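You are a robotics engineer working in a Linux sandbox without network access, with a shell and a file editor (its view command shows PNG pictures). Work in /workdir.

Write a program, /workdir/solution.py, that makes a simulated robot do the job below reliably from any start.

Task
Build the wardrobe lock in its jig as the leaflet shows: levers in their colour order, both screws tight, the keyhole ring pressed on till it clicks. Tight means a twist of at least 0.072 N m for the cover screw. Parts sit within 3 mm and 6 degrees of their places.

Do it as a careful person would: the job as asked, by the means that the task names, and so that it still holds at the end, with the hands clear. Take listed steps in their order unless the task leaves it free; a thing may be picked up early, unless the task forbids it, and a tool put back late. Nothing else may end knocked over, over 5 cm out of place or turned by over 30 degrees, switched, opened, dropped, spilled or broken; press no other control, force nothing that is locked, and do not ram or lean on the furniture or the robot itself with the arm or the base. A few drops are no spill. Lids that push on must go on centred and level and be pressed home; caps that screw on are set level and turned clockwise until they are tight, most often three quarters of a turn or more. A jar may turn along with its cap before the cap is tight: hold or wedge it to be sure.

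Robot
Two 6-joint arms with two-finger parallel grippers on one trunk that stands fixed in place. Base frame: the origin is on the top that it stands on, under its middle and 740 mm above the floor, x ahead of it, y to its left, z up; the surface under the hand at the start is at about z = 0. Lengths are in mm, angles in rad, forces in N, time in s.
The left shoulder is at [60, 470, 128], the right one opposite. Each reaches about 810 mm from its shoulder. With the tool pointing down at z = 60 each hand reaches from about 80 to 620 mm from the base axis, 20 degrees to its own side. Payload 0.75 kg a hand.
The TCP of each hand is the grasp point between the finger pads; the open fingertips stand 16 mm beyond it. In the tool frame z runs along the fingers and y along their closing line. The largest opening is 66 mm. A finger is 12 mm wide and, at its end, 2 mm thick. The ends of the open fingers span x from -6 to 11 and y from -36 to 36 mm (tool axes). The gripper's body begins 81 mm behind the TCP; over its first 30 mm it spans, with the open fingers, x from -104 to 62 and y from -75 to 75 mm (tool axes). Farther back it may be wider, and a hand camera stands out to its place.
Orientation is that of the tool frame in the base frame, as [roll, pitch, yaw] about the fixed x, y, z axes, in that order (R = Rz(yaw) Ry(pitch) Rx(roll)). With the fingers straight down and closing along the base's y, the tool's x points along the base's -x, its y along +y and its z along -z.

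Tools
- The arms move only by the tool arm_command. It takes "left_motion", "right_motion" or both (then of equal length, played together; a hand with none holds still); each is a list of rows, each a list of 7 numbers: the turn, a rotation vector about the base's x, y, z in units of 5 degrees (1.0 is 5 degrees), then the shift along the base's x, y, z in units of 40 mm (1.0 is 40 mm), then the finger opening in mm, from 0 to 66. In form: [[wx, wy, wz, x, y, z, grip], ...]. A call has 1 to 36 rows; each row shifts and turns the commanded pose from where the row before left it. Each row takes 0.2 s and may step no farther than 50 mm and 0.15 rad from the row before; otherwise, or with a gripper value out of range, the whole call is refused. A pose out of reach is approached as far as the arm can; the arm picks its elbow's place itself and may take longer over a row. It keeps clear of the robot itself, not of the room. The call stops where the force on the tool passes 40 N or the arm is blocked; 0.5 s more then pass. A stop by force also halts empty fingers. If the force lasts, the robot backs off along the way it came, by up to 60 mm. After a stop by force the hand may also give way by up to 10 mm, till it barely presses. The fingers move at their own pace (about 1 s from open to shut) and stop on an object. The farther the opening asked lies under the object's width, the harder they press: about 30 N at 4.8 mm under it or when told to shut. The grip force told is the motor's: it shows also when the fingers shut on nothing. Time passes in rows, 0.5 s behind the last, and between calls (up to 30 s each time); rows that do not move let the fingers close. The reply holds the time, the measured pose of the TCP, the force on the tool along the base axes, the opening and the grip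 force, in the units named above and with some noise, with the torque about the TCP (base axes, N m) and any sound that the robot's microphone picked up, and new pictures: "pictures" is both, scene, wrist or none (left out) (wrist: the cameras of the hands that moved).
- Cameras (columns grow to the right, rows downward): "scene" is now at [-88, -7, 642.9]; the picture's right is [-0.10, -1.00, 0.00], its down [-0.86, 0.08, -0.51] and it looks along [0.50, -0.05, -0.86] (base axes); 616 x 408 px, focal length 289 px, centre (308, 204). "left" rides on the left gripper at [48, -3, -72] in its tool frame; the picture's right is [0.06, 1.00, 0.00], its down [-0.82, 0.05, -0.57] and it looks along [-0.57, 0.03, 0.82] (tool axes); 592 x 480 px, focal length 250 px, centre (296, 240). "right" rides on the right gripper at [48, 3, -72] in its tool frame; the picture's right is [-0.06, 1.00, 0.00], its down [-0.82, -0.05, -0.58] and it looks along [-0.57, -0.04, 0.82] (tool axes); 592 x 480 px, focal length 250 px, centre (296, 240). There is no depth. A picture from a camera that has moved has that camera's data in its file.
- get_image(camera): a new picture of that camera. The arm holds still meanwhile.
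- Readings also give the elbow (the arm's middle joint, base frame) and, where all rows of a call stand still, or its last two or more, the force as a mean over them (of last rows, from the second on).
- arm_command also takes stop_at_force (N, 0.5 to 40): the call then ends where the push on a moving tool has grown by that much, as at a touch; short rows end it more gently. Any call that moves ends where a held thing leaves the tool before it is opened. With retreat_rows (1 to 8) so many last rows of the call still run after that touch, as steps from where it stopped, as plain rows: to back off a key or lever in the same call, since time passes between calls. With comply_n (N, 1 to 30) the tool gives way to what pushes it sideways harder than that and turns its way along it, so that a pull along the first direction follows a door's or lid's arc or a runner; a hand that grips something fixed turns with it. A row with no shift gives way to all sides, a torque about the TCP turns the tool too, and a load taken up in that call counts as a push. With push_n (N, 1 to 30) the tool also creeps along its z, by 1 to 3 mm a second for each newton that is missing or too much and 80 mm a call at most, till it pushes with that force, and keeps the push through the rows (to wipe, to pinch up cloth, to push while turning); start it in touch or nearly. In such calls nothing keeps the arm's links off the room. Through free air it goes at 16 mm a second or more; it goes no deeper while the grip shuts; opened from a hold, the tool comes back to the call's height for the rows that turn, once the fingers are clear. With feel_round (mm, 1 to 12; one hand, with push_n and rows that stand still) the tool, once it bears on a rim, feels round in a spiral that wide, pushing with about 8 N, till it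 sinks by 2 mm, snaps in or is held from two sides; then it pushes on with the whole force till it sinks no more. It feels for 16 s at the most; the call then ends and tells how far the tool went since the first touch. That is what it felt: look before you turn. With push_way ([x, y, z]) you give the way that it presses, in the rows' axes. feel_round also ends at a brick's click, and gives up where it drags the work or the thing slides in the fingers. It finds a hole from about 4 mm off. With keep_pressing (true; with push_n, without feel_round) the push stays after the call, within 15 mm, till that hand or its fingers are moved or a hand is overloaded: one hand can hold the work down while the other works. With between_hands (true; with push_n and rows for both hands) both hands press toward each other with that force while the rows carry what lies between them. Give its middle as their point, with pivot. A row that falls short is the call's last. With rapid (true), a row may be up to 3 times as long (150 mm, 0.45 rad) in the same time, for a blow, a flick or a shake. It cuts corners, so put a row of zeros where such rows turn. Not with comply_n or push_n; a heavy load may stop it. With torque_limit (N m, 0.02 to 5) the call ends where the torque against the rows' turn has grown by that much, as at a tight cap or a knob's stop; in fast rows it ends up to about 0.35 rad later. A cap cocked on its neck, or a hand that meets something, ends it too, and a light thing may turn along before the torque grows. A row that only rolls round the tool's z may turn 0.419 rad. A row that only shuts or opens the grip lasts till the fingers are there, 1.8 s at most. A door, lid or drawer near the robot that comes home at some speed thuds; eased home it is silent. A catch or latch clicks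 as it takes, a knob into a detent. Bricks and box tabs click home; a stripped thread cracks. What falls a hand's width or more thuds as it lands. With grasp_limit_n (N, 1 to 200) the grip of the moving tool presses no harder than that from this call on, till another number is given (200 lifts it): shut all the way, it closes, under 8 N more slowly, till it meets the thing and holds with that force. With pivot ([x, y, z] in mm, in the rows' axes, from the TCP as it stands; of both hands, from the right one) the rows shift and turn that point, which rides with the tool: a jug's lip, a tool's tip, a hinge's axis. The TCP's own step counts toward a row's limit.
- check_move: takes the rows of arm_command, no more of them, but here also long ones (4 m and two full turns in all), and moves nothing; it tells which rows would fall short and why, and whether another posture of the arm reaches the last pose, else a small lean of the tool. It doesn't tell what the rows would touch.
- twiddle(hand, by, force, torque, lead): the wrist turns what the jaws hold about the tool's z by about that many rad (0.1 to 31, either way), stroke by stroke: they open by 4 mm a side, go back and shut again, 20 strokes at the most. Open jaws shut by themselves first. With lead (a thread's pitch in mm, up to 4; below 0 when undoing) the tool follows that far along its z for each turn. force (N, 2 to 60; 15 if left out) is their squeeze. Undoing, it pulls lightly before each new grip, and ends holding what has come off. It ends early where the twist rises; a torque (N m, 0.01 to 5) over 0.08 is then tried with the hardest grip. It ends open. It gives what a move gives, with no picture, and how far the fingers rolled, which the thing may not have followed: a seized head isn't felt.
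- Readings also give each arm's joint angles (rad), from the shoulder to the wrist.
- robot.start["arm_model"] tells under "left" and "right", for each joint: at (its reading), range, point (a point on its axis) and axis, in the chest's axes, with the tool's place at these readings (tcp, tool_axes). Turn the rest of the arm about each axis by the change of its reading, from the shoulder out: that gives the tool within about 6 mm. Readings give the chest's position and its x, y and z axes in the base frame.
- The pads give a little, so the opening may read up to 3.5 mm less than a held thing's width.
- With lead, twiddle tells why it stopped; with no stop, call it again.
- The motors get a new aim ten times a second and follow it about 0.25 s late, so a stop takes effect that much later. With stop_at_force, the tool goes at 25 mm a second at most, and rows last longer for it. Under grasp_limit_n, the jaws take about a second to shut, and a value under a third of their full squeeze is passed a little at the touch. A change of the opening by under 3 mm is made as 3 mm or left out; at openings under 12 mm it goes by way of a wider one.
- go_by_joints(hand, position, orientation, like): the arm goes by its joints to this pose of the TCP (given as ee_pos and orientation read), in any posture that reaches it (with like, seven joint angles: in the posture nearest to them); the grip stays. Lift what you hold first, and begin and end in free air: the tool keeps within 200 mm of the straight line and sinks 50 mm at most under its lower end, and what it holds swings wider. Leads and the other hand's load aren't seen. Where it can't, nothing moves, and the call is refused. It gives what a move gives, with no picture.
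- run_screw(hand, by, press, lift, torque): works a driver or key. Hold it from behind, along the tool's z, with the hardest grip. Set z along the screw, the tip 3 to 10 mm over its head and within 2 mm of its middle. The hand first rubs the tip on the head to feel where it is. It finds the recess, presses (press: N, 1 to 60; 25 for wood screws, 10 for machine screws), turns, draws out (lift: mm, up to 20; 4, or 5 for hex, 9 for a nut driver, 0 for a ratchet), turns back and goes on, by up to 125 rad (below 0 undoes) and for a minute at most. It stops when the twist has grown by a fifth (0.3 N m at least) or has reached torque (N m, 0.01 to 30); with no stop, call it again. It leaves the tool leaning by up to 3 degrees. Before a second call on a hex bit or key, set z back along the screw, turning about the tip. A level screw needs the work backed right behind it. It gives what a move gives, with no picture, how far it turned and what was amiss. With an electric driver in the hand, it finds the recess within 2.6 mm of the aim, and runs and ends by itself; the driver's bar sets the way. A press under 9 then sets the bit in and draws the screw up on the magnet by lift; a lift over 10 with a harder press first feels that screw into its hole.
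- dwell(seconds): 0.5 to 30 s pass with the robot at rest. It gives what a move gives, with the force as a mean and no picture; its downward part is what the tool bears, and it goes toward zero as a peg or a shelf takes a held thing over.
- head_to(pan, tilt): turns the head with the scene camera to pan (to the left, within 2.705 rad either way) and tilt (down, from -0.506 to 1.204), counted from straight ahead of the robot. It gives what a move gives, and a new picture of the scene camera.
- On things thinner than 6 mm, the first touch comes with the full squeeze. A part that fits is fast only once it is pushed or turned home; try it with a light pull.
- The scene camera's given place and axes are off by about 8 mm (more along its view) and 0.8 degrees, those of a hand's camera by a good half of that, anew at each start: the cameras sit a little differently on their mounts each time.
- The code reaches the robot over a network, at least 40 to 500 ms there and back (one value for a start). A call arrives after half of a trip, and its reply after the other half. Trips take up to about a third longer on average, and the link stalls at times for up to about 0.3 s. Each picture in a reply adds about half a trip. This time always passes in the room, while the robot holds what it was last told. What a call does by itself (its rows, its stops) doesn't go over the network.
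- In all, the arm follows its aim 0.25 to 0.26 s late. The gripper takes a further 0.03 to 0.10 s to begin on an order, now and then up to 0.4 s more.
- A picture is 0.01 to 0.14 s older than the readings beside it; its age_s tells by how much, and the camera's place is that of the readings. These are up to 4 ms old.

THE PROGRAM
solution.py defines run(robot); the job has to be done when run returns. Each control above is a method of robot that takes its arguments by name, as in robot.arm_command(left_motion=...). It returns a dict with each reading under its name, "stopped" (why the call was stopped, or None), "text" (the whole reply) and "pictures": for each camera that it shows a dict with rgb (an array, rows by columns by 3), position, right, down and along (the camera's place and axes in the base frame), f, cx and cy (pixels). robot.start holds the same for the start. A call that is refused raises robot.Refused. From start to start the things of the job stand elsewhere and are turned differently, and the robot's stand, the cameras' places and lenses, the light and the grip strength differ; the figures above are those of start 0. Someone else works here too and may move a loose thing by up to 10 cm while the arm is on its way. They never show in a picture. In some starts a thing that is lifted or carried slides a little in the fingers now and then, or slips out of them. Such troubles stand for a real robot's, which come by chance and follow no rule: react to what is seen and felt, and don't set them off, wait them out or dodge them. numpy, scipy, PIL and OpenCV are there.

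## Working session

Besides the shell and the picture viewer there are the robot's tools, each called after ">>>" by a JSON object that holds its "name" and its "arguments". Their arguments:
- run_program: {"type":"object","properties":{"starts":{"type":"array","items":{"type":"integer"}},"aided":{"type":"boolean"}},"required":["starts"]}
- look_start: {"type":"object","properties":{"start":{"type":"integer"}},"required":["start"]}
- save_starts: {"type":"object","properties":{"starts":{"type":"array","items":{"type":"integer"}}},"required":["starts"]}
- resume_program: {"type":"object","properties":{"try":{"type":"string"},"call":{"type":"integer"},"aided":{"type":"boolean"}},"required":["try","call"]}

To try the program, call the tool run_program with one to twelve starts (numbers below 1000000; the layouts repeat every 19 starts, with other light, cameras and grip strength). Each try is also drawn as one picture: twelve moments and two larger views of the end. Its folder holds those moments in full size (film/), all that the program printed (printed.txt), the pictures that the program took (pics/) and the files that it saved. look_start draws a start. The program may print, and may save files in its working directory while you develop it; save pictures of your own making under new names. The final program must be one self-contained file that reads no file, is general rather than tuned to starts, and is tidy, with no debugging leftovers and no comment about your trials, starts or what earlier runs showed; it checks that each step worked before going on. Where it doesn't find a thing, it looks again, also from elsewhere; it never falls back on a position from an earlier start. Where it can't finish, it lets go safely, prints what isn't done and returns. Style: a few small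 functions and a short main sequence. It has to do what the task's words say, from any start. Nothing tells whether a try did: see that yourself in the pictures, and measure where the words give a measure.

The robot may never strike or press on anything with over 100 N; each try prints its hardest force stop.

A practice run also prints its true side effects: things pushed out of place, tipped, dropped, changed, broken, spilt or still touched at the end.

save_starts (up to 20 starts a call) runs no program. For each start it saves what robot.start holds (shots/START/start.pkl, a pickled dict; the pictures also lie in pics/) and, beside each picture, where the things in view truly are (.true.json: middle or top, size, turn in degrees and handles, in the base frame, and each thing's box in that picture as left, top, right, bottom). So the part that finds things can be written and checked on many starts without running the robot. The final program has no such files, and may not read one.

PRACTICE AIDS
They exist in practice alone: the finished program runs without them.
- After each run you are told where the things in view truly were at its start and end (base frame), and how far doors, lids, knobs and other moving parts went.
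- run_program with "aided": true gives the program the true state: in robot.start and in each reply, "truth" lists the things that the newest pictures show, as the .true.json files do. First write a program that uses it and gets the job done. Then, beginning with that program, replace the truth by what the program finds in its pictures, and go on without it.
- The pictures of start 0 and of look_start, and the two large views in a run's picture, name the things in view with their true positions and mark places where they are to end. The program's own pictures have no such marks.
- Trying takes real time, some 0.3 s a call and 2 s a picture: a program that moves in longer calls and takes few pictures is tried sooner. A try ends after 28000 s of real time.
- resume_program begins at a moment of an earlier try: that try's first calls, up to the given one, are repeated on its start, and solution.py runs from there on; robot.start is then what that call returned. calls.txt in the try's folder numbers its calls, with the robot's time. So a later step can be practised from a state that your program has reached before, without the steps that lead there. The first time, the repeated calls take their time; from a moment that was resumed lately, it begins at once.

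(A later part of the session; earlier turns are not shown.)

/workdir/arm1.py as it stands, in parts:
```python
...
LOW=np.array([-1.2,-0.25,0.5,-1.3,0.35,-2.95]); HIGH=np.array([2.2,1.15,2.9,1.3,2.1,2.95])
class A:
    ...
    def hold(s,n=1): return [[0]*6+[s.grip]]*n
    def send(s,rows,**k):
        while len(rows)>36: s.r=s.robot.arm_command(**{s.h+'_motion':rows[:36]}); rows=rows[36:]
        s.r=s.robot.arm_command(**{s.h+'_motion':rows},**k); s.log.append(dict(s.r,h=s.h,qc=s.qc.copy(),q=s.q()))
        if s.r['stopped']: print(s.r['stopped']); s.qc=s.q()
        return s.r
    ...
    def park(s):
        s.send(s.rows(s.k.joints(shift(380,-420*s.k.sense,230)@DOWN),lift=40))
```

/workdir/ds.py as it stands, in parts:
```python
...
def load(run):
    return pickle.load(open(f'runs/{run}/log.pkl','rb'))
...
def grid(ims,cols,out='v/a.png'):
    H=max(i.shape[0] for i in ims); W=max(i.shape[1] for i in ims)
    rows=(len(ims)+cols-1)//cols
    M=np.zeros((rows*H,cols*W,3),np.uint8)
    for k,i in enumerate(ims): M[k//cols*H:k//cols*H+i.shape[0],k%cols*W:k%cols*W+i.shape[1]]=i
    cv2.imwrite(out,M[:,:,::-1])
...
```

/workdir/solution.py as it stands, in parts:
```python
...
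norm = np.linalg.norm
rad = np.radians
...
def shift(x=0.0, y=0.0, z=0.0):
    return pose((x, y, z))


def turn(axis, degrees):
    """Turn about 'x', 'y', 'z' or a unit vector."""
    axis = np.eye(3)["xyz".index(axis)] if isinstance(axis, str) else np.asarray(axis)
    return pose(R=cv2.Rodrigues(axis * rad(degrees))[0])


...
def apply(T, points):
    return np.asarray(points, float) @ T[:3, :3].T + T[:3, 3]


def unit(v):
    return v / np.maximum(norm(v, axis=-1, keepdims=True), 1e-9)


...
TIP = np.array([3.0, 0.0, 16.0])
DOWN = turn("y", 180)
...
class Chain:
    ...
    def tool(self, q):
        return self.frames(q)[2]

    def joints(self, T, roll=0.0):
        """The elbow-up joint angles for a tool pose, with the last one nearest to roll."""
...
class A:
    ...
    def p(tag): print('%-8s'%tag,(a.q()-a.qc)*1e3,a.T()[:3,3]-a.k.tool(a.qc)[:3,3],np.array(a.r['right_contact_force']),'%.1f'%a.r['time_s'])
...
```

```bash
cd /workdir && cat runs/009_start3/printed.txt
```

```text
down     [  -1.3   -0.9    1.7    0.5    1.7   -0.8] [  -0.2   -0.9   -0.1] [   1.5    1.7    5.6] 2.8
hold1    [  -1.1   -0.3    1.9    0.5    0.9   -0.7] [  -0.2   -0.8   -0.4] [   1.4    2.6    5.5] 3.8
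hold1    [  -1.1   -0.3    1.9    0.5    0.9   -0.7] [  -0.2   -0.8   -0.4] [   1.2    2.3    4.5] 4.8
hold1    [  -1.1   -0.3    1.9    0.5    0.9   -0.7] [  -0.2   -0.8   -0.4] [   0.9    2.2    5.1] 5.8
hold1    [  -1.1   -0.3    1.9    0.5    0.9   -0.7] [  -0.2   -0.8   -0.4] [   1.5    3.1    5.8] 6.9
hold1    [  -1.1   -0.3    1.9    0.5    0.9   -0.7] [  -0.2   -0.8   -0.4] [   0.4    1.7    6.2] 7.8
dwell    [  -1.1   -0.3    1.9    0.5    0.9   -0.7] [  -0.2   -0.8   -0.4] [   0.3    3.0    5.0] 11.7
dwell    [  -1.1   -0.2    2.1    0.5    0.6   -0.7] [  -0.2   -0.8   -0.5] [   1.5    2.9    5.4] 15.5
dwell    [  -1.1   -0.2    2.1    0.5    0.6   -0.7] [  -0.2   -0.8   -0.5] [   1.9    3.0    5.3] 19.3
hold10   [  -1.1   -0.2    2.1    0.5    0.6   -0.7] [  -0.2   -0.8   -0.5] [   1.4    3.2    5.3] 22.1
hold10   [  -1.3   -0.5    2.5    0.5    0.5   -0.8] [  -0.2   -0.9   -0.5] [   1.7    2.5    6.1] 24.9
hold10   [  -1.3   -0.5    2.5    0.5    0.5   -0.8] [  -0.2   -0.9   -0.5] [   1.5    2.4    5.5] 27.7
y0.1     [  -1.4   -0.7    2.8    0.5    0.4   -1.0] [  -0.2   -1.0   -0.5] [   1.4    1.2    5.2] 28.7
y0.1     [  -0.7   -0.0    3.9   -0.8    0.2    0.1] [  -0.4   -1.2   -1.1] [   1.8    2.0    5.8] 29.7
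y0.1     [  -0.9   -0.3    4.2   -0.8    0.0   -0.0] [  -0.4   -1.3   -1.1] [   2.5    2.9    5.2] 30.7
y0.1     [  -1.5   -0.1    6.2   -0.8   -2.0   -0.7] [  -0.3   -1.6   -1.7] [   0.7   -0.6    4.8] 31.7
y0.1     [  -1.7   -0.4    6.5   -0.8   -2.1   -0.8] [  -0.3   -1.7   -1.7] [  -0.6    0.1    3.0] 32.7
y0.1     [  -1.8   -0.6    6.9   -0.8   -2.2   -1.0] [  -0.3   -1.8   -1.7] [   0.5   -0.2    4.1] 33.7
y0.1     [  -2.0   -0.9    7.2   -0.8   -2.3   -1.2] [  -0.3   -1.9   -1.7] [  -0.5   -0.4    3.4] 34.8
y0.1     [  -2.0    2.5    5.4   -0.6   -1.1   -1.4] [  -0.2   -1.7   -2.6] [  -2.6   -2.9    2.1] 35.8
y0.5     [  -2.8    1.3    7.2   -0.6   -1.7   -2.2] [  -0.2   -2.2   -2.6] [  -2.2   -4.5    2.5] 36.9
y0.5     [  -3.5    0.1    9.0   -0.6   -2.2   -2.9] [  -0.2   -2.7   -2.6] [  -2.1   -4.0    1.1] 37.8
y0.5     [  -3.6   -0.4   13.3   -0.4   -4.6   -2.9] [  -0.7   -3.3   -3.6] [  -4.8   -7.2   -0.1] 38.8
y0.5     [  -2.3    2.2   13.3   -0.2   -4.4   -1.7] [  -1.2   -3.0   -4.7] [  -7.8  -10.4   -2.0] 39.9
y0.5     [  -3.1    1.1   15.2   -0.2   -5.3   -2.5] [  -1.2   -3.5   -4.8] [  -8.2  -10.8   -2.2] 40.9
y0.5     [  -1.4    1.2   16.2   -0.1   -6.3   -0.8] [  -1.8   -3.1   -5.1] [  -8.0  -11.2   -2.7] 41.9
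y0.5     [  -1.5    1.4   17.3   -1.5   -6.1   -0.5] [  -1.8   -3.6   -5.5] [  -8.0  -10.3   -1.8] 42.9
y0.5     [  -2.3    0.2   19.1   -1.5   -6.7   -1.3] [  -1.8   -4.1   -5.5] [  -8.9  -10.4   -1.1] 43.9
y0.5     [  -3.3    2.9   17.9   -0.7   -7.5   -2.5] [  -1.3   -3.9   -6.3] [  -7.6  -12.0   -2.4] 44.9
y0.5     [  -1.9    1.9   17.2   -0.1   -8.0   -1.3] [  -1.6   -3.2   -5.7] [  -8.5  -11.5   -3.2] 46.0
y-.5     [  -1.1    3.2   15.4   -0.1   -7.4   -0.5] [  -1.6   -2.7   -5.7] [  -5.3   -6.8   -1.1] 47.0
y-.5     [  -0.4    4.4   13.6   -0.1   -6.9    0.2] [  -1.6   -2.2   -5.7] [  -5.8   -6.5   -0.8] 48.0
y-.5     [   0.4    5.6   11.8   -0.1   -6.3    1.0] [  -1.6   -1.7   -5.7] [  -1.9   -1.5    1.2] 49.0
y-.5     [   1.1    6.8   10.0   -0.1   -5.7    1.7] [  -1.6   -1.2   -5.7] [  -3.0   -2.9    1.6] 50.0
y-.5     [   1.9    8.0    8.2   -0.1   -5.1    2.5] [  -1.6   -0.7   -5.7] [   1.0    1.6    2.2] 51.0
y-.5     [   2.0    9.1    6.6   -0.1   -4.6    3.6] [  -1.4   -0.4   -5.7] [  -0.9    0.1    2.0] 51.9
y-.5     [   0.9   10.3    4.8   -0.1   -4.0    2.5] [  -0.8   -0.4   -5.7] [   2.4    2.9    0.6] 52.9
y-.5     [   1.7   11.5    3.0   -0.1   -3.5    3.3] [  -0.8    0.1   -5.7] [   1.9    2.7    2.0] 53.9
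y-.5     [   2.4   12.7    1.2   -0.1   -2.9    4.0] [  -0.8    0.6   -5.7] [   3.3    4.7    2.4] 54.9
y-.5     [   3.6   13.6    3.1   -0.7   -3.5    5.4] [  -1.4    0.5   -6.6] [   4.8    7.0    2.8] 55.9
z-1      [   4.3   13.2    2.0   -2.0   -0.4    6.5] [  -1.6    0.3   -6.1] [   5.1    5.8    3.6] 56.9
z-1      [   3.6   12.5    0.9   -1.5   -0.8    5.7] [  -1.2    0.5   -5.5] [   3.5    5.9    4.2] 57.9
z-1      [   3.3   11.8    1.0   -1.5   -0.1    5.4] [  -1.2    0.3   -5.2] [   4.4    4.8    3.2] 59.0
z-1      [   3.6   10.6    2.3   -1.5   -0.3    5.6] [  -1.5    0.1   -5.1] [   3.6    5.8    4.4] 60.0
z-1      [   3.2    9.6    0.6   -1.5    2.4    5.3] [  -1.4   -0.0   -4.2] [  -0.6    1.3    1.7] 61.1
z-1      [   2.8    7.8   -0.3   -1.4   -1.3    4.8] [  -0.6    0.7   -3.2] [   1.5    3.3    5.3] 62.1
z-1      [   2.7    7.3    0.9   -1.1    0.9    4.6] [  -1.1    0.1   -3.3] [   1.3    4.5    4.8] 63.0
z-1      [   2.6    6.2    2.5   -1.1    0.3    4.5] [  -1.3   -0.2   -3.3] [   2.4    3.4    5.0] 64.0
z-1      [   2.6    5.2    2.2   -1.1    1.6    4.5] [  -1.4   -0.3   -2.8] [   3.2    4.1    3.3] 65.0
z-1      [   2.5    3.8    1.8   -1.4    0.6    4.5] [  -1.1   -0.1   -2.1] [  -0.6    0.9    4.1] 66.0
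z-3/10   [   2.2    3.4    2.5   -1.4    0.4    4.2] [  -1.1   -0.3   -2.1] [   1.0    0.9    3.2] 68.8
z-3/10   [   2.2    4.5   -0.6   -0.0    0.8    3.8] [  -0.8    0.5   -1.7] [   0.5    1.7    4.9] 71.6
z-3/10   [   1.1    2.2    5.3   -0.0   -2.8    2.7] [  -1.1   -0.6   -2.4] [   0.7    2.3    4.6] 74.5
z-3/10   [   1.7    3.1    2.5   -0.0   -0.9    3.3] [  -1.0   -0.1   -2.0] [  -1.0   -0.5    3.7] 77.3
z-3/10   [   1.8    3.2   -0.6   -0.8    1.4    3.7] [  -0.6    0.2   -1.2] [   1.1    0.8    5.4] 80.1
z-3/10   [   1.4    2.7    4.2   -0.0   -2.2    3.0] [  -1.1   -0.4   -2.3] [  -1.3   -0.3    2.6] 83.0
up       [   1.0   33.2   21.9    0.6  -12.1    1.9] [  -3.6   -3.5  -20.0] [  -0.9   -1.5   -8.2] 84.2
z-5 f    [   1.1   27.5   10.4   -0.6    0.1    2.6] [  -2.8   -2.8  -14.4] [   1.6    1.9   -3.3] 85.4
z-5 f    [   1.1   22.6    0.1    0.4    1.8    2.4] [  -1.1   -0.5   -9.5] [   5.9    8.8    1.7] 86.6
z-5 f    [   0.7   17.0    1.4    0.5   -0.2    2.0] [  -0.9   -0.5   -7.5] [   5.6    6.6    2.7] 87.8
z-5 f    [   1.3   12.1   -0.9   -0.2   -0.1    2.9] [  -0.5    0.2   -4.8] [   3.7    3.9    4.0] 89.0
z-5 f    [   1.7    4.4    4.2   -1.4   -2.4    3.8] [  -1.0   -0.5   -3.0] [   2.6    3.0    4.5] 90.2
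z-5 f    [   1.0    2.5    1.6    0.6   -1.6    2.4] [  -0.6    0.1   -1.5] [   1.4    2.9    5.3] 91.4
x3/20    [   3.5    1.0   11.6   -1.4   -6.3    5.6] [  -2.5   -1.1   -3.6] [  -4.3   -3.4    3.1] 96.2
x3/20    [   3.7    0.4   17.5   -0.3   -6.9    5.4] [  -3.9   -2.2   -5.0] [ -10.4   -9.8   -2.1] 101.0
x3/20    [   4.1   -1.6   19.8   -0.3   -7.2    5.8] [  -4.4   -2.5   -4.8] [  -7.9   -9.9   -0.6] 105.8
x3/20    [   2.4    1.2   16.2   -0.4   -6.4    4.2] [  -3.3   -2.3   -5.0] [  -7.6   -7.5   -1.4] 110.6
x3/20    [   5.8    1.0   19.0   -0.2   -6.2    7.4] [  -5.0   -2.0   -5.7] [  -7.7   -8.0   -2.0] 115.5
x3/20    [   4.4   -2.0   24.8   -0.3   -8.9    6.1] [  -5.3   -3.2   -6.0] [  -9.7   -9.6   -1.4] 120.3
```

```bash
cd /workdir && cat > exp.py <<'E'
def run(robot):
    log=[]; L=A(robot,'left',log); R=A(robot,'right',log)
    rng=np.random.default_rng(1); out=[]
    def sync(a,T):
        a.r=robot.go_by_joints(hand=a.h,position=T[:3,3].tolist(),orientation=Rotation.from_matrix(T[:3,:3]).as_euler('xyz').tolist()); a.qc=a.k.joints(T)
    L.park(); a=R; s=1; sync(a,shift(330,-300,200)@DOWN)
    tip=lambda q:apply(a.k.tool(q),TIP)
    for i in range(16):
        r=rng.uniform(380,585); b=rng.uniform(45,70)
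        T=shift(60+r*np.cos(rad(b)),s*(-470+r*np.sin(rad(b))),85)@turn('z',s*b+rng.uniform(-120,120))@turn('y',rng.uniform(-20,20))@DOWN
        q=a.k.joints(T); qu=a.k.joints(shift(0,0,40)@T)
        if (q<LOW).any() or (q>HIGH).any() or (qu<LOW).any(): continue
        u=unit((tip(q)-a.k.shoulder)*[1,1,0]); loc=lambda d:np.array([d@u,np.cross(u,d)[2],d[2]])
        at=lambda z:a.k.joints(shift(0,0,z)@T)
        for var in 'ABCD':
            a.send(a.rows(a.k.joints(shift(*rng.uniform(-30,30,2),50)@T)))
            bias=np.zeros(6); E=[]
            for k in range(8):
                if var=='A': rows=a.rows(at(35)+bias,2)+a.hold(1)+a.rows(q+bias,5)
                if var in 'BD':
                    w=np.array([.012,0,0,.015,0,.015])*np.where(at(-10)>q+1e-6,-1,1)
                    rows=a.rows(at(35)+bias+w,2)+a.hold(1)+a.rows(at(20)+bias,2)+a.rows(q+bias,4 if var=='B' else 10)
                if var=='C':
                    w=np.array([.012,0,0,.016,0,.016]); rows=a.rows(at(35)+bias+w,2)+a.hold(1)
                    for z,f in ((28,-.8),(21,.6),(14,-.45),(7,.3),(0,0)): rows+=a.rows(at(z)+bias+w*f,2)
                a.send(rows); e=loc(tip(a.q())-tip(q)); E.append(e)
                if k>=1 and norm(e[:2])<.5 and abs(e[2])<1.2: break
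                bias+=(q-a.q())*max(1/(k+1),.35)
            D=[]
            for z in (-3,-6,-9):
                a.send(a.rows(at(z)+bias,1 if var!='D' else 2)); D.append(loc(tip(a.q())-tip(at(z))))
            out.append(dict(var=var,E=E,D=D,r=r,bias=bias))
    pickle.dump(out,open('log.pkl','wb'))
E
cat src/00*.py src/10*.py src/40*.py arm1.py exp.py > solution.py
```

```text
(no output)
```

>>> {"name": "run_program", "arguments": {"starts": [3,11,9]}}

```text
start 3: the program ran to its end; ended at 1317 s after 567 calls; force stops 0; side effects: none; picture: runs/010_start3/film.png
truly, at the start (base frame, mm): lock case middle [214.0, -266.0, 27.0], turned 90.0 degrees; lock bolt middle [313.0, -239.0, 31.0], turned -90.0 degrees; guide sleeve middle [155.0, 87.0, 9.0], turned 66.0 degrees; key barrel middle [328.0, 73.0, 14.0], turned 80.0 degrees; red lock lever middle [352.0, 250.0, 23.0], turned -90.0 degrees; white lock lever middle [233.0, 178.0, 23.0], turned -93.0 degrees; blue lock lever middle [293.0, 250.0, 23.0], turned -89.0 degrees; purple lock lever middle [352.0, 158.0, 23.0], turned -90.0 degrees; green lock lever middle [230.0, 258.0, 23.0], turned -90.0 degrees; black lock lever middle [295.0, 169.0, 23.0], turned -89.0 degrees; lock cover middle [388.0, -247.0, 23.0], turned -90.0 degrees; cover screw middle [462.0, -295.0, 4.0], turned -47.0 degrees; keyhole ring middle [442.0, -14.0, 4.0], turned 49.0 degrees; lock leaflet middle [582.0, -30.0, 133.0], turned -90.0 degrees; cross screwdriver middle [378.0, -397.0, 15.0], turned 26.0 degrees; new spring middle [243.0, 510.0, 20.0], turned -90.0 degrees
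truly, at the end (base frame, mm): lock case middle [214.0, -266.0, 27.0], turned 90.0 degrees; lock bolt middle [313.0, -239.0, 31.0], turned -90.0 degrees; guide sleeve middle [155.0, 87.0, 9.0], turned 66.0 degrees; key barrel middle [328.0, 73.0, 14.0], turned 80.0 degrees; red lock lever middle [352.0, 250.0, 23.0], turned -90.0 degrees; white lock lever middle [233.0, 178.0, 23.0], turned -93.0 degrees; blue lock lever middle [293.0, 250.0, 23.0], turned -89.0 degrees; purple lock lever middle [352.0, 158.0, 23.0], turned -90.0 degrees; green lock lever middle [230.0, 258.0, 23.0], turned -90.0 degrees; black lock lever middle [295.0, 169.0, 23.0], turned -89.0 degrees; lock cover middle [388.0, -247.0, 23.0], turned -90.0 degrees; keyhole ring middle [442.0, -14.0, 4.0], turned 49.0 degrees; lock leaflet middle [582.0, -30.0, 133.0], turned -90.0 degrees; new spring middle [243.0, 510.0, 20.0], turned -90.0 degrees; cross screwdriver middle [378.0, -397.0, 15.0], turned 26.0 degrees; handle leaflet middle [582.0, 690.0, 133.0], turned -90.0 degrees

start 11: the program ran to its end; ended at 1332 s after 602 calls; force stops 0; side effects: none; picture: runs/010_start11/film.png
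truly, at the start (base frame, mm): lock case middle [268.0, -181.0, 27.0], turned -146.0 degrees; lock bolt middle [363.0, -189.0, 31.0], turned -90.0 degrees; guide sleeve middle [488.0, 88.0, 9.0], turned -96.0 degrees; key barrel middle [203.0, 160.0, 14.0], turned 97.0 degrees; red lock lever middle [406.0, 311.0, 23.0], turned -92.0 degrees; white lock lever middle [282.0, 208.0, 23.0], turned -90.0 degrees; blue lock lever middle [347.0, 309.0, 23.0], turned -84.0 degrees; purple lock lever middle [401.0, 203.0, 23.0], turned -91.0 degrees; green lock lever middle [280.0, 308.0, 23.0], turned -90.0 degrees; black lock lever middle [341.0, 208.0, 23.0], turned -90.0 degrees; lock cover middle [429.0, -193.0, 23.0], turned -91.0 degrees; cover screw middle [492.0, 256.0, 4.0], turned -82.0 degrees; keyhole ring middle [508.0, -236.0, 4.0], turned -108.0 degrees; lock leaflet middle [629.0, 31.0, 133.0], turned -90.0 degrees; cross screwdriver middle [251.0, -364.0, 15.0], turned 7.0 degrees; new spring middle [293.0, 560.0, 20.0], turned -90.0 degrees
truly, at the end (base frame, mm): lock case middle [268.0, -181.0, 27.0], turned -146.0 degrees; lock bolt middle [363.0, -189.0, 31.0], turned -90.0 degrees; guide sleeve middle [488.0, 88.0, 9.0], turned -96.0 degrees; key barrel middle [203.0, 160.0, 14.0], turned 97.0 degrees; red lock lever middle [406.0, 311.0, 23.0], turned -92.0 degrees; white lock lever middle [282.0, 208.0, 23.0], turned -90.0 degrees; blue lock lever middle [347.0, 309.0, 23.0], turned -84.0 degrees; purple lock lever middle [401.0, 203.0, 23.0], turned -91.0 degrees; green lock lever middle [280.0, 308.0, 23.0], turned -90.0 degrees; black lock lever middle [341.0, 208.0, 23.0], turned -90.0 degrees; lock cover middle [429.0, -193.0, 23.0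], turned -91.0 degrees; cover screw middle [492.0, 256.0, 4.0], turned -82.0 degrees; keyhole ring middle [508.0, -236.0, 4.0], turned -108.0 degrees; new spring middle [293.0, 560.0, 20.0], turned -90.0 degrees; lock leaflet middle [629.0, 31.0, 133.0], turned -90.0 degrees; cross screwdriver middle [251.0, -364.0, 15.0], turned 7.0 degrees

start 9: the program ran to its end; ended at 1292 s after 610 calls; force stops 0; side effects: none; picture: runs/010_start9/film.png
truly, at the start (base frame, mm): lock case middle [221.0, -225.0, 27.0], turned -83.0 degrees; lock bolt middle [313.0, -239.0, 31.0], turned -90.0 degrees; guide sleeve middle [431.0, 110.0, 9.0], turned -53.0 degrees; key barrel middle [455.0, -220.0, 14.0], turned -58.0 degrees; red lock lever middle [351.0, 258.0, 23.0], turned -90.0 degrees; white lock lever middle [232.0, 158.0, 23.0], turned -90.0 degrees; blue lock lever middle [293.0, 265.0, 23.0], turned -87.0 degrees; purple lock lever middle [355.0, 162.0, 23.0], turned -84.0 degrees; green lock lever middle [236.0, 260.0, 23.0], turned -89.0 degrees; black lock lever middle [292.0, 162.0, 23.0], turned -94.0 degrees; lock cover middle [388.0, -245.0, 23.0], turned -87.0 degrees; keyhole ring middle [390.0, 62.0, 13.0], turned -147.0 degrees; lock leaflet middle [582.0, -30.0, 133.0], turned -90.0 degrees; cross screwdriver middle [436.0, -352.0, 15.0], turned -2.0 degrees; new spring middle [243.0, 510.0, 20.0], turned -90.0 degrees
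truly, at the end (base frame, mm): lock case middle [221.0, -225.0, 27.0], turned -83.0 degrees; lock bolt middle [313.0, -239.0, 31.0], turned -90.0 degrees; guide sleeve middle [431.0, 110.0, 9.0], turned -53.0 degrees; key barrel middle [455.0, -220.0, 14.0], turned -58.0 degrees; red lock lever middle [351.0, 258.0, 23.0], turned -90.0 degrees; white lock lever middle [232.0, 158.0, 23.0], turned -90.0 degrees; blue lock lever middle [293.0, 265.0, 23.0], turned -87.0 degrees; purple lock lever middle [355.0, 162.0, 23.0], turned -84.0 degrees; green lock lever middle [236.0, 260.0, 23.0], turned -89.0 degrees; black lock lever middle [292.0, 162.0, 23.0], turned -94.0 degrees; lock cover middle [388.0, -245.0, 23.0], turned -87.0 degrees; cover screw middle [417.0, -54.0, 4.0], turned 118.0 degrees; keyhole ring middle [390.0, 62.0, 13.0], turned -147.0 degrees; lock leaflet middle [582.0, -30.0, 133.0], turned -90.0 degrees; new spring middle [243.0, 510.0, 20.0], turned -90.0 degrees; cross screwdriver middle [436.0, -352.0, 15.0], turned -2.0 degrees
```

```bash
cd /workdir && cat > t.py <<'E'
exec(open('dev.py').read())
O=sum([load(f'010_start{s}') for s in (3,9,11)],[])
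for var in 'ABCD':
    R=[o for o in O if o['var']==var]
    D=np.array([o['D'] for o in R]); E=np.array([o['E'][-1] for o in R]); E1=np.array([o['E'][1] for o in R]); E0=np.array([o['E'][0] for o in R])
    rms=lambda x:np.sqrt((x**2).mean(0))
    print(var,len(R),'tries %.1f'%np.mean([len(o['E']) for o in R]),'first',E0.mean(0),E0.std(0),'second',rms(E1),'hover',rms(E))
    for k in range(3): print('    ',D[:,k].mean(0),rms(D[:,k]),'p(<.8)=%.2f'%np.mean(norm(D[:,k,:2],axis=1)<.8),'p(<1.1)=%.2f'%np.mean(norm(D[:,k,:2],axis=1)<1.1))
E
python t.py
```

```text
A 45 tries 6.5 first [-7.69  3.95 -1.13] [5.95 3.26 8.37] second [1.   0.78 3.67] hover [0.56 0.51 1.41]
     [-0.04 -0.09  0.43] [0.59 0.54 1.7 ] p(<.8)=0.69 p(<1.1)=0.84
     [ 0.17 -0.06  0.95] [0.6  0.52 1.99] p(<.8)=0.53 p(<1.1)=0.84
     [ 0.22 -0.05  1.25] [0.68 0.52 2.37] p(<.8)=0.58 p(<1.1)=0.82
B 45 tries 5.8 first [-7.78  4.68 -0.01] [5.97 3.23 4.65] second [0.94 0.78 3.74] hover [0.5  0.34 1.88]
     [-0.16 -0.04  0.18] [0.43 0.33 1.42] p(<.8)=0.87 p(<1.1)=1.00
     [-0.12 -0.08  0.68] [0.49 0.37 1.57] p(<.8)=0.80 p(<1.1)=1.00
     [-0.02 -0.12  1.1 ] [0.46 0.32 1.78] p(<.8)=0.87 p(<1.1)=1.00
C 45 tries 5.5 first [-7.96  4.26 -0.61] [5.82 3.26 7.27] second [0.84 0.73 2.9 ] hover [0.5  0.42 1.61]
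     [ 0.05 -0.23  0.49] [0.49 0.52 1.12] p(<.8)=0.78 p(<1.1)=0.91
     [ 0.07 -0.25  0.77] [0.46 0.49 1.37] p(<.8)=0.80 p(<1.1)=0.91
     [ 0.03 -0.21  0.86] [0.52 0.47 1.69] p(<.8)=0.82 p(<1.1)=0.89
D 45 tries 5.6 first [-8.3   4.47 -2.16] [5.81 3.36 8.24] second [0.82 0.6  3.67] hover [0.62 0.36 1.34]
     [-0.02 -0.08  0.76] [0.61 0.46 1.31] p(<.8)=0.69 p(<1.1)=0.84
     [ 0.01 -0.12  1.07] [0.53 0.49 1.62] p(<.8)=0.69 p(<1.1)=0.91
     [-0.07 -0.12  1.39] [0.62 0.46 2.11] p(<.8)=0.67 p(<1.1)=0.84
```

```bash
cd /workdir && cat > t.py <<'E'
exec(open('dev.py').read())
for s in (3,11):
  O=load(f'010_start{s}')
  for o in O[1::4]: print(int(o['r']),o['E'][0],o['bias']*1e3,len(o['E']),np.array(o['E'])[1:,2])
E
python t.py
```

```text
484 [-0.72  1.08 -0.53] [ -4.87 -12.18   2.2    4.73  -8.31  -5.17] 6 [-2.58 -5.48 -4.07 -0.59 -0.69]
447 [-3.91  4.56 -0.58] [ -8.84   5.95 -11.71  -1.07  -2.39   0.26] 3 [-0.2   0.91]
577 [-3.91  4.93 -4.69] [-11.74  -2.08 -25.62   5.86   9.3  -11.58] 8 [-1.3  1.8 -1.  -3.1 -3.8 -2.5 -2.9]
388 [-2.97  6.04  0.99] [-18.2    5.71  -0.67   3.81 -12.26 -13.33] 6 [ 0.29 -0.4   0.39  0.5   0.5 ]
410 [-0.69  6.25  1.4 ] [-14.57  -0.03   4.9   -3.93 -12.01  -0.87] 3 [0.23 0.91]
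436 [-2.77  5.72  3.25] [-12.17  -1.95   7.61  -2.06 -17.79  -6.87] 8 [-0.6  -1.39 -0.7  -1.78 -1.39  0.49  0.98]
563 [ -2.23   5.59 -11.07] [-10.72 -10.9    5.86  10.83 -13.65 -16.6 ] 8 [1.52 1.11 2.4  2.51 3.61 3.   2.11]
550 [-5.93  3.66 -7.  ] [ -6.24   4.31 -17.44   4.76  -1.46  -5.98] 5 [ 3.6  3.3  2.7 -0.9]
401 [-5.97  6.31  2.83] [-16.26  15.7  -16.25   0.03  -5.66 -10.38] 3 [-0.89 -0.6 ]
584 [-7.15  8.3  -1.72] [-10.75  25.1  -50.84  -9.33  14.11  -3.62] 3 [-0.8  0.1]
500 [-4.12  6.54  0.22] [-15.48   6.03  -8.8    6.45  -8.12 -23.  ] 2 [-0.7]
502 [-5.71  6.84  0.32] [-12.05  10.14 -16.42  -4.21  -7.41  -6.71] 2 [-0.09]
487 [-10.89   5.08   2.1 ] [-11.65  35.39 -52.76   4.4    8.64 -11.05] 4 [-0.19 -0.01  0.6 ]
459 [-10.87  11.04  -1.43] [-22.22  30.07 -46.97  -5.14   2.48 -14.18] 7 [ 5.28  2.26  1.5  -1.19 -2.3  -0.2 ]
511 [-14.64   8.    -8.72] [-14.96  40.83 -65.7    1.16  13.62 -17.85] 8 [11.35  5.68  3.69  1.49  1.6   1.8  -0.7 ]
484 [-0.35  0.57 -0.52] [ -4.04 -10.06   2.1    5.74  -5.89  -5.34] 8 [-5.28 -3.79 -1.79 -2.08 -0.83  0.51  4.18]
447 [-0.77  3.78  0.91] [-8.87 -2.42  3.11 -0.28 -9.03 -4.02] 4 [-1.2  -1.5  -0.39]
577 [-1.34  3.97 -0.89] [ -7.82 -26.69   0.36   4.9   -8.24  -9.27] 8 [-7.7  -4.6  -3.1  -5.99 -6.09 -4.7  -6.3 ]
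388 [-1.01  4.64  1.38] [-11.1   -0.05   7.84  -3.88 -18.08  -3.62] 2 [-1.19]
410 [-1.92  4.78 -1.28] [-10.63   0.53  -5.33  -1.85  -3.25  -5.55] 7 [-0.22  0.02  0.52  0.32  0.2   0.49]
436 [-4.98  2.42 -0.26] [ -6.88  11.81 -20.54   1.03   1.11  -1.07] 4 [0.09 0.2  0.3 ]
563 [-10.26   2.14 -10.66] [ -5.75  23.66 -36.16   9.35   0.54  -6.13] 8 [5.72 4.81 2.61 5.72 4.12 4.31 2.31]
550 [-11.82   0.84  -4.7 ] [ -2.56  39.96 -67.38   6.73  13.24   5.46] 8 [ 9.1  3.9  2.6  1.  -0.4  0.7 -4. ]
401 [-11.6    1.51   7.74] [ -4.05  39.39 -37.34   2.45  -9.68   5.14] 7 [-0.71 -0.51 -1.19  0.1  -0.79 -0.19]
584 [-12.5    2.69   3.57] [  -2.86   53.65 -110.63   -7.59   34.88    4.17] 8 [-1.7  -3.1  -4.1  -5.8  -3.1  -1.4  -3.41]
500 [-9.69  4.55  6.62] [-12.02  23.33 -20.94   9.39 -14.18  -7.89] 8 [-0.31 -0.1  -1.3   1.4  -0.2  -1.4  -2.6 ]
502 [-7.07  4.17  8.63] [ -8.35   6.48  -7.57   1.44 -23.14   7.21] 8 [-0.81 -2.08 -6.38 -2.18 -4.58 -1.49 -3.79]
487 [-7.84 -0.02 11.1 ] [ -1.5   32.02 -17.95   4.34 -20.5    9.5 ] 3 [-1.3 -0.4]
459 [-6.93  2.07  1.52] [ -3.23  20.44   0.79  -3.1  -33.74  17.39] 8 [4.28 3.57 4.17 4.28 2.99 0.99 3.56]
511 [-5.29 -0.24  0.49] [ -0.01  -4.62  11.55   1.96 -39.41  13.38] 8 [-2.88  0.    1.81 -2.79  4.09  1.2   1.99]
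```

```bash
cd /workdir && cat > t.py <<'E'
exec(open('dev.py').read())
for s in range(19):
    T={}; scr=[]
    for f in glob.glob(f'shots/{s}/pics/*.true.json'):
        d=json.load(open(f)); d=d if isinstance(d,list) else d.get('things',d)
        for t in d:
            if t['name']=='cover screw':
                if t['centre'] not in [x['centre'] for x in scr]: scr.append(t)
            else: T[t['name']]=t
    f=lambda n:'(%d,%d,%d)'%(*T[n]['centre'][:2],T[n]['foot_top_z'][0]) if n in T else '?'
    c=T['lock cover']['centre']
    print(s,'J',round((c[0]-138)/50)*50,round((c[1]+190)/50)*50+20,'case',f('lock case'),int(T['lock case']['yaw']),T['lock case']['tilt'],'bar',f('key barrel'),'slv',f('guide sleeve'),'ring',f('keyhole ring'),'scr',*['(%d,%d,%d|%d)'%(*t['centre'],t['yaw']) for t in scr],'leaf',f('lock leaflet'),int(T['lock leaflet']['yaw']),[(n[:3],t['tilt'],t['foot_top_z'][0]) for n,t in T.items() if ('lever' in n or 'bolt' in n or 'lock cover' in n) and t['foot_top_z'][0]!=22])
st=pickle.load(open('shots/3/start.pkl','rb')); print(st['arm_model']['left']['range'])
E
python t.py
```

```text
0 J 300 -80 case (212,-105,0) 3 8 bar (120,-156,0) slv ? ring (478,-73,0) scr (509,-290,4|-59) (488,-180,4|63) leaf (629,-46,0) -91 []
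1 J 200 20 case (137,-235,0) -4 12 bar (327,-77,9) slv (116,164,0) ring (93,29,0) scr (166,-89,4|-128) leaf (512,2,0) -84 []
2 J 250 -80 case (377,-123,9) -18 0 bar (455,-251,0) slv (332,-30,0) ring (422,192,0) scr (316,4,4|28) leaf (584,-68,0) -90 [('gre', 36, 12.0)]
3 J 250 -30 case (214,-266,12) 90 0 bar (328,73,0) slv (155,87,0) ring (442,-14,0) scr (462,-295,4|-47) leaf (582,-30,0) -90 []
4 J 200 20 case (90,-142,0) 14 6 bar (276,-42,0) slv (73,222,0) ring (280,11,0) scr (360,75,4|-166) (282,120,4|-22) leaf (503,42,0) -86 [('loc', 0, 12.0)]
5 J 250 -30 case (167,-17,0) 75 10 bar (416,149,0) slv (454,249,0) ring (79,-230,0) scr (419,-110,4|-61) leaf (556,-23,0) -85 []
6 J 250 -30 case (151,-151,0) -10 7 bar ? slv (459,-218,0) ring (332,28,0) scr (442,-184,4|-173) leaf (582,-30,0) -90 [('loc', 0, 12.0)]
7 J 250 -30 case (156,-214,0) -3 8 bar (165,74,0) slv (103,-35,0) ring (444,-69,0) scr leaf (582,-30,0) -90 []
8 J 250 -130 case (231,-304,12) 132 0 bar (445,-145,0) slv (451,3,0) ring (445,61,0) scr leaf (582,-130,0) -90 [('pur', 0, 12.0)]
9 J 250 -30 case (221,-225,12) -83 0 bar (455,-220,0) slv (431,110,0) ring (390,62,9) scr leaf (582,-30,0) -90 []
10 J 300 20 case (198,108,0) 48 0 bar (478,18,0) slv ? ring (178,7,0) scr (230,237,4|-126) (368,106,4|-79) leaf (632,20,0) -90 [('blu', 45, 12.0)]
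11 J 300 20 case (268,-181,12) -146 0 bar (203,160,0) slv (488,88,0) ring (508,-236,0) scr (492,256,4|-82) leaf (629,31,0) -90 []
12 J 300 -80 case (204,-311,0) -33 7 bar (120,-159,0) slv (470,-81,0) ring (502,47,0) scr (490,-9,4|-21) (488,-199,4|-118) leaf (632,-80,0) -90 [('loc', 0, 12.0), ('bla', 26, 10.0)]Traceback (most recent call last):
  File "/workdir/t.py", line 12, in <module>
    print(s,'J',round((c[0]-138)/50)*50,round((c[1]+190)/50)*50+20,'case',f('lock case'),int(T['lock case']['yaw']),T['lock case']['tilt'],'bar',f('key barrel'),'slv',f('guide sleeve'),'ring',f('keyhole ring'),'scr',*['(%d,%d,%d|%d)'%(*t['centre'],t['yaw']) for t in scr],'leaf',f('lock leaflet'),int(T['lock leaflet']['yaw']),[(n[:3],t['tilt'],t['foot_top_z'][0]) for n,t in T.items() if ('lever' in n or 'bolt' in n or 'lock cover' in n) and t['foot_top_z'][0]!=22])
                                                                                                                                                                                                                                                                                                             ~^^^^^^^^^^^^^^^^
KeyError: 'lock leaflet'
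```

```bash
cd /workdir && sed -i "s/int(T\['lock leaflet'\]\['yaw'\])/int(T.get('lock leaflet',{'yaw':0})['yaw'])/; s/for s in range(19)/for s in range(13,19)/" t.py && python t.py; cat runs/008_start3/calls.txt | head -3; python - <<'E'
import sys; sys.path.insert(0,'/workdir')
import pickle,numpy as np,cv2
from ds import *
ims=[]
for s in (2,10,12,16,17,8):
    st=pickle.load(open(f'/workdir/shots/{s}/start.pkl','rb')); ims.append(st['pictures']['left']['rgb'])
grid(ims,3,'/workdir/v/a.png')
E
```

```text
13 J 200 20 case (163,-192,12) -123 0 bar (10,212,0) slv ? ring (286,38,0) scr (267,72,4|6) leaf ? 0 []
14 J 200 20 case (173,-138,12) 109 0 bar (295,143,0) slv (396,240,0) ring (78,-15,0) scr (263,-32,4|69) leaf (530,-16,0) -88 []
15 J 250 20 case (389,-1,9) -133 0 bar (158,-8,0) slv (452,325,0) ring (181,79,0) scr (432,150,4|0) leaf (575,-27,0) -88 [('loc', 0, 12.0), ('pur', 0, 12.0)]
16 J 300 -80 case (202,-107,0) -138 7 bar (219,-189,0) slv (468,70,0) ring (388,-43,0) scr leaf (626,-51,0) -90 [('blu', 41, 10.0)]
17 J 250 -130 case (152,-184,0) -35 7 bar (367,-115,9) slv ? ring (54,-306,0) scr leaf (573,-136,0) -89 [('pur', 24, 10.0), ('bla', 25, 11.0)]
18 J 250 20 case (164,-149,0) -109 10 bar (140,49,0) slv (254,139,0) ring (75,188,0) scr (336,53,4|-155) leaf (547,-15,0) -91 []
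[[-3.05433, 3.05433], [-1.81514, 1.22173], [0.0, 0.0], [0.03491, 3.10669], [-3.05433, 3.05433], [-1.8326, 2.19911], [-3.05433, 3.05433]]
1 4.3 s arm_command
2 8.2 s arm_command
3 9.8 s go_by_joints
```

```bash
cd /workdir && ls runs/010_start3/film runs/007_start9/film; python - <<'E'
import cv2,glob,numpy as np
fs=sorted(glob.glob('/workdir/runs/007_start9/film/*'))
ims=[cv2.imread(f) for f in fs]; print([i.shape for i in ims][:3])
cv2.imwrite('/workdir/v/a.png',np.hstack([ims[1],ims[3],ims[7]]))
E
```

```text
runs/007_start9/film:
00_0s.png
01_33s.png
02_54s.png
03_85s.png
04_111s.png
05_132s.png
06_168s.png
07_199s.png
08_256s.png
09_318s.png
10_372s.png
11_458s.png

runs/010_start3/film:
00_0s.png
01_50s.png
02_91s.png
03_147s.png
04_207s.png
05_326s.png
06_452s.png
07_653s.png
08_768s.png
09_947s.png
10_1108s.png
11_1317s.png
[(400, 640, 3), (400, 640, 3), (400, 640, 3)]
```

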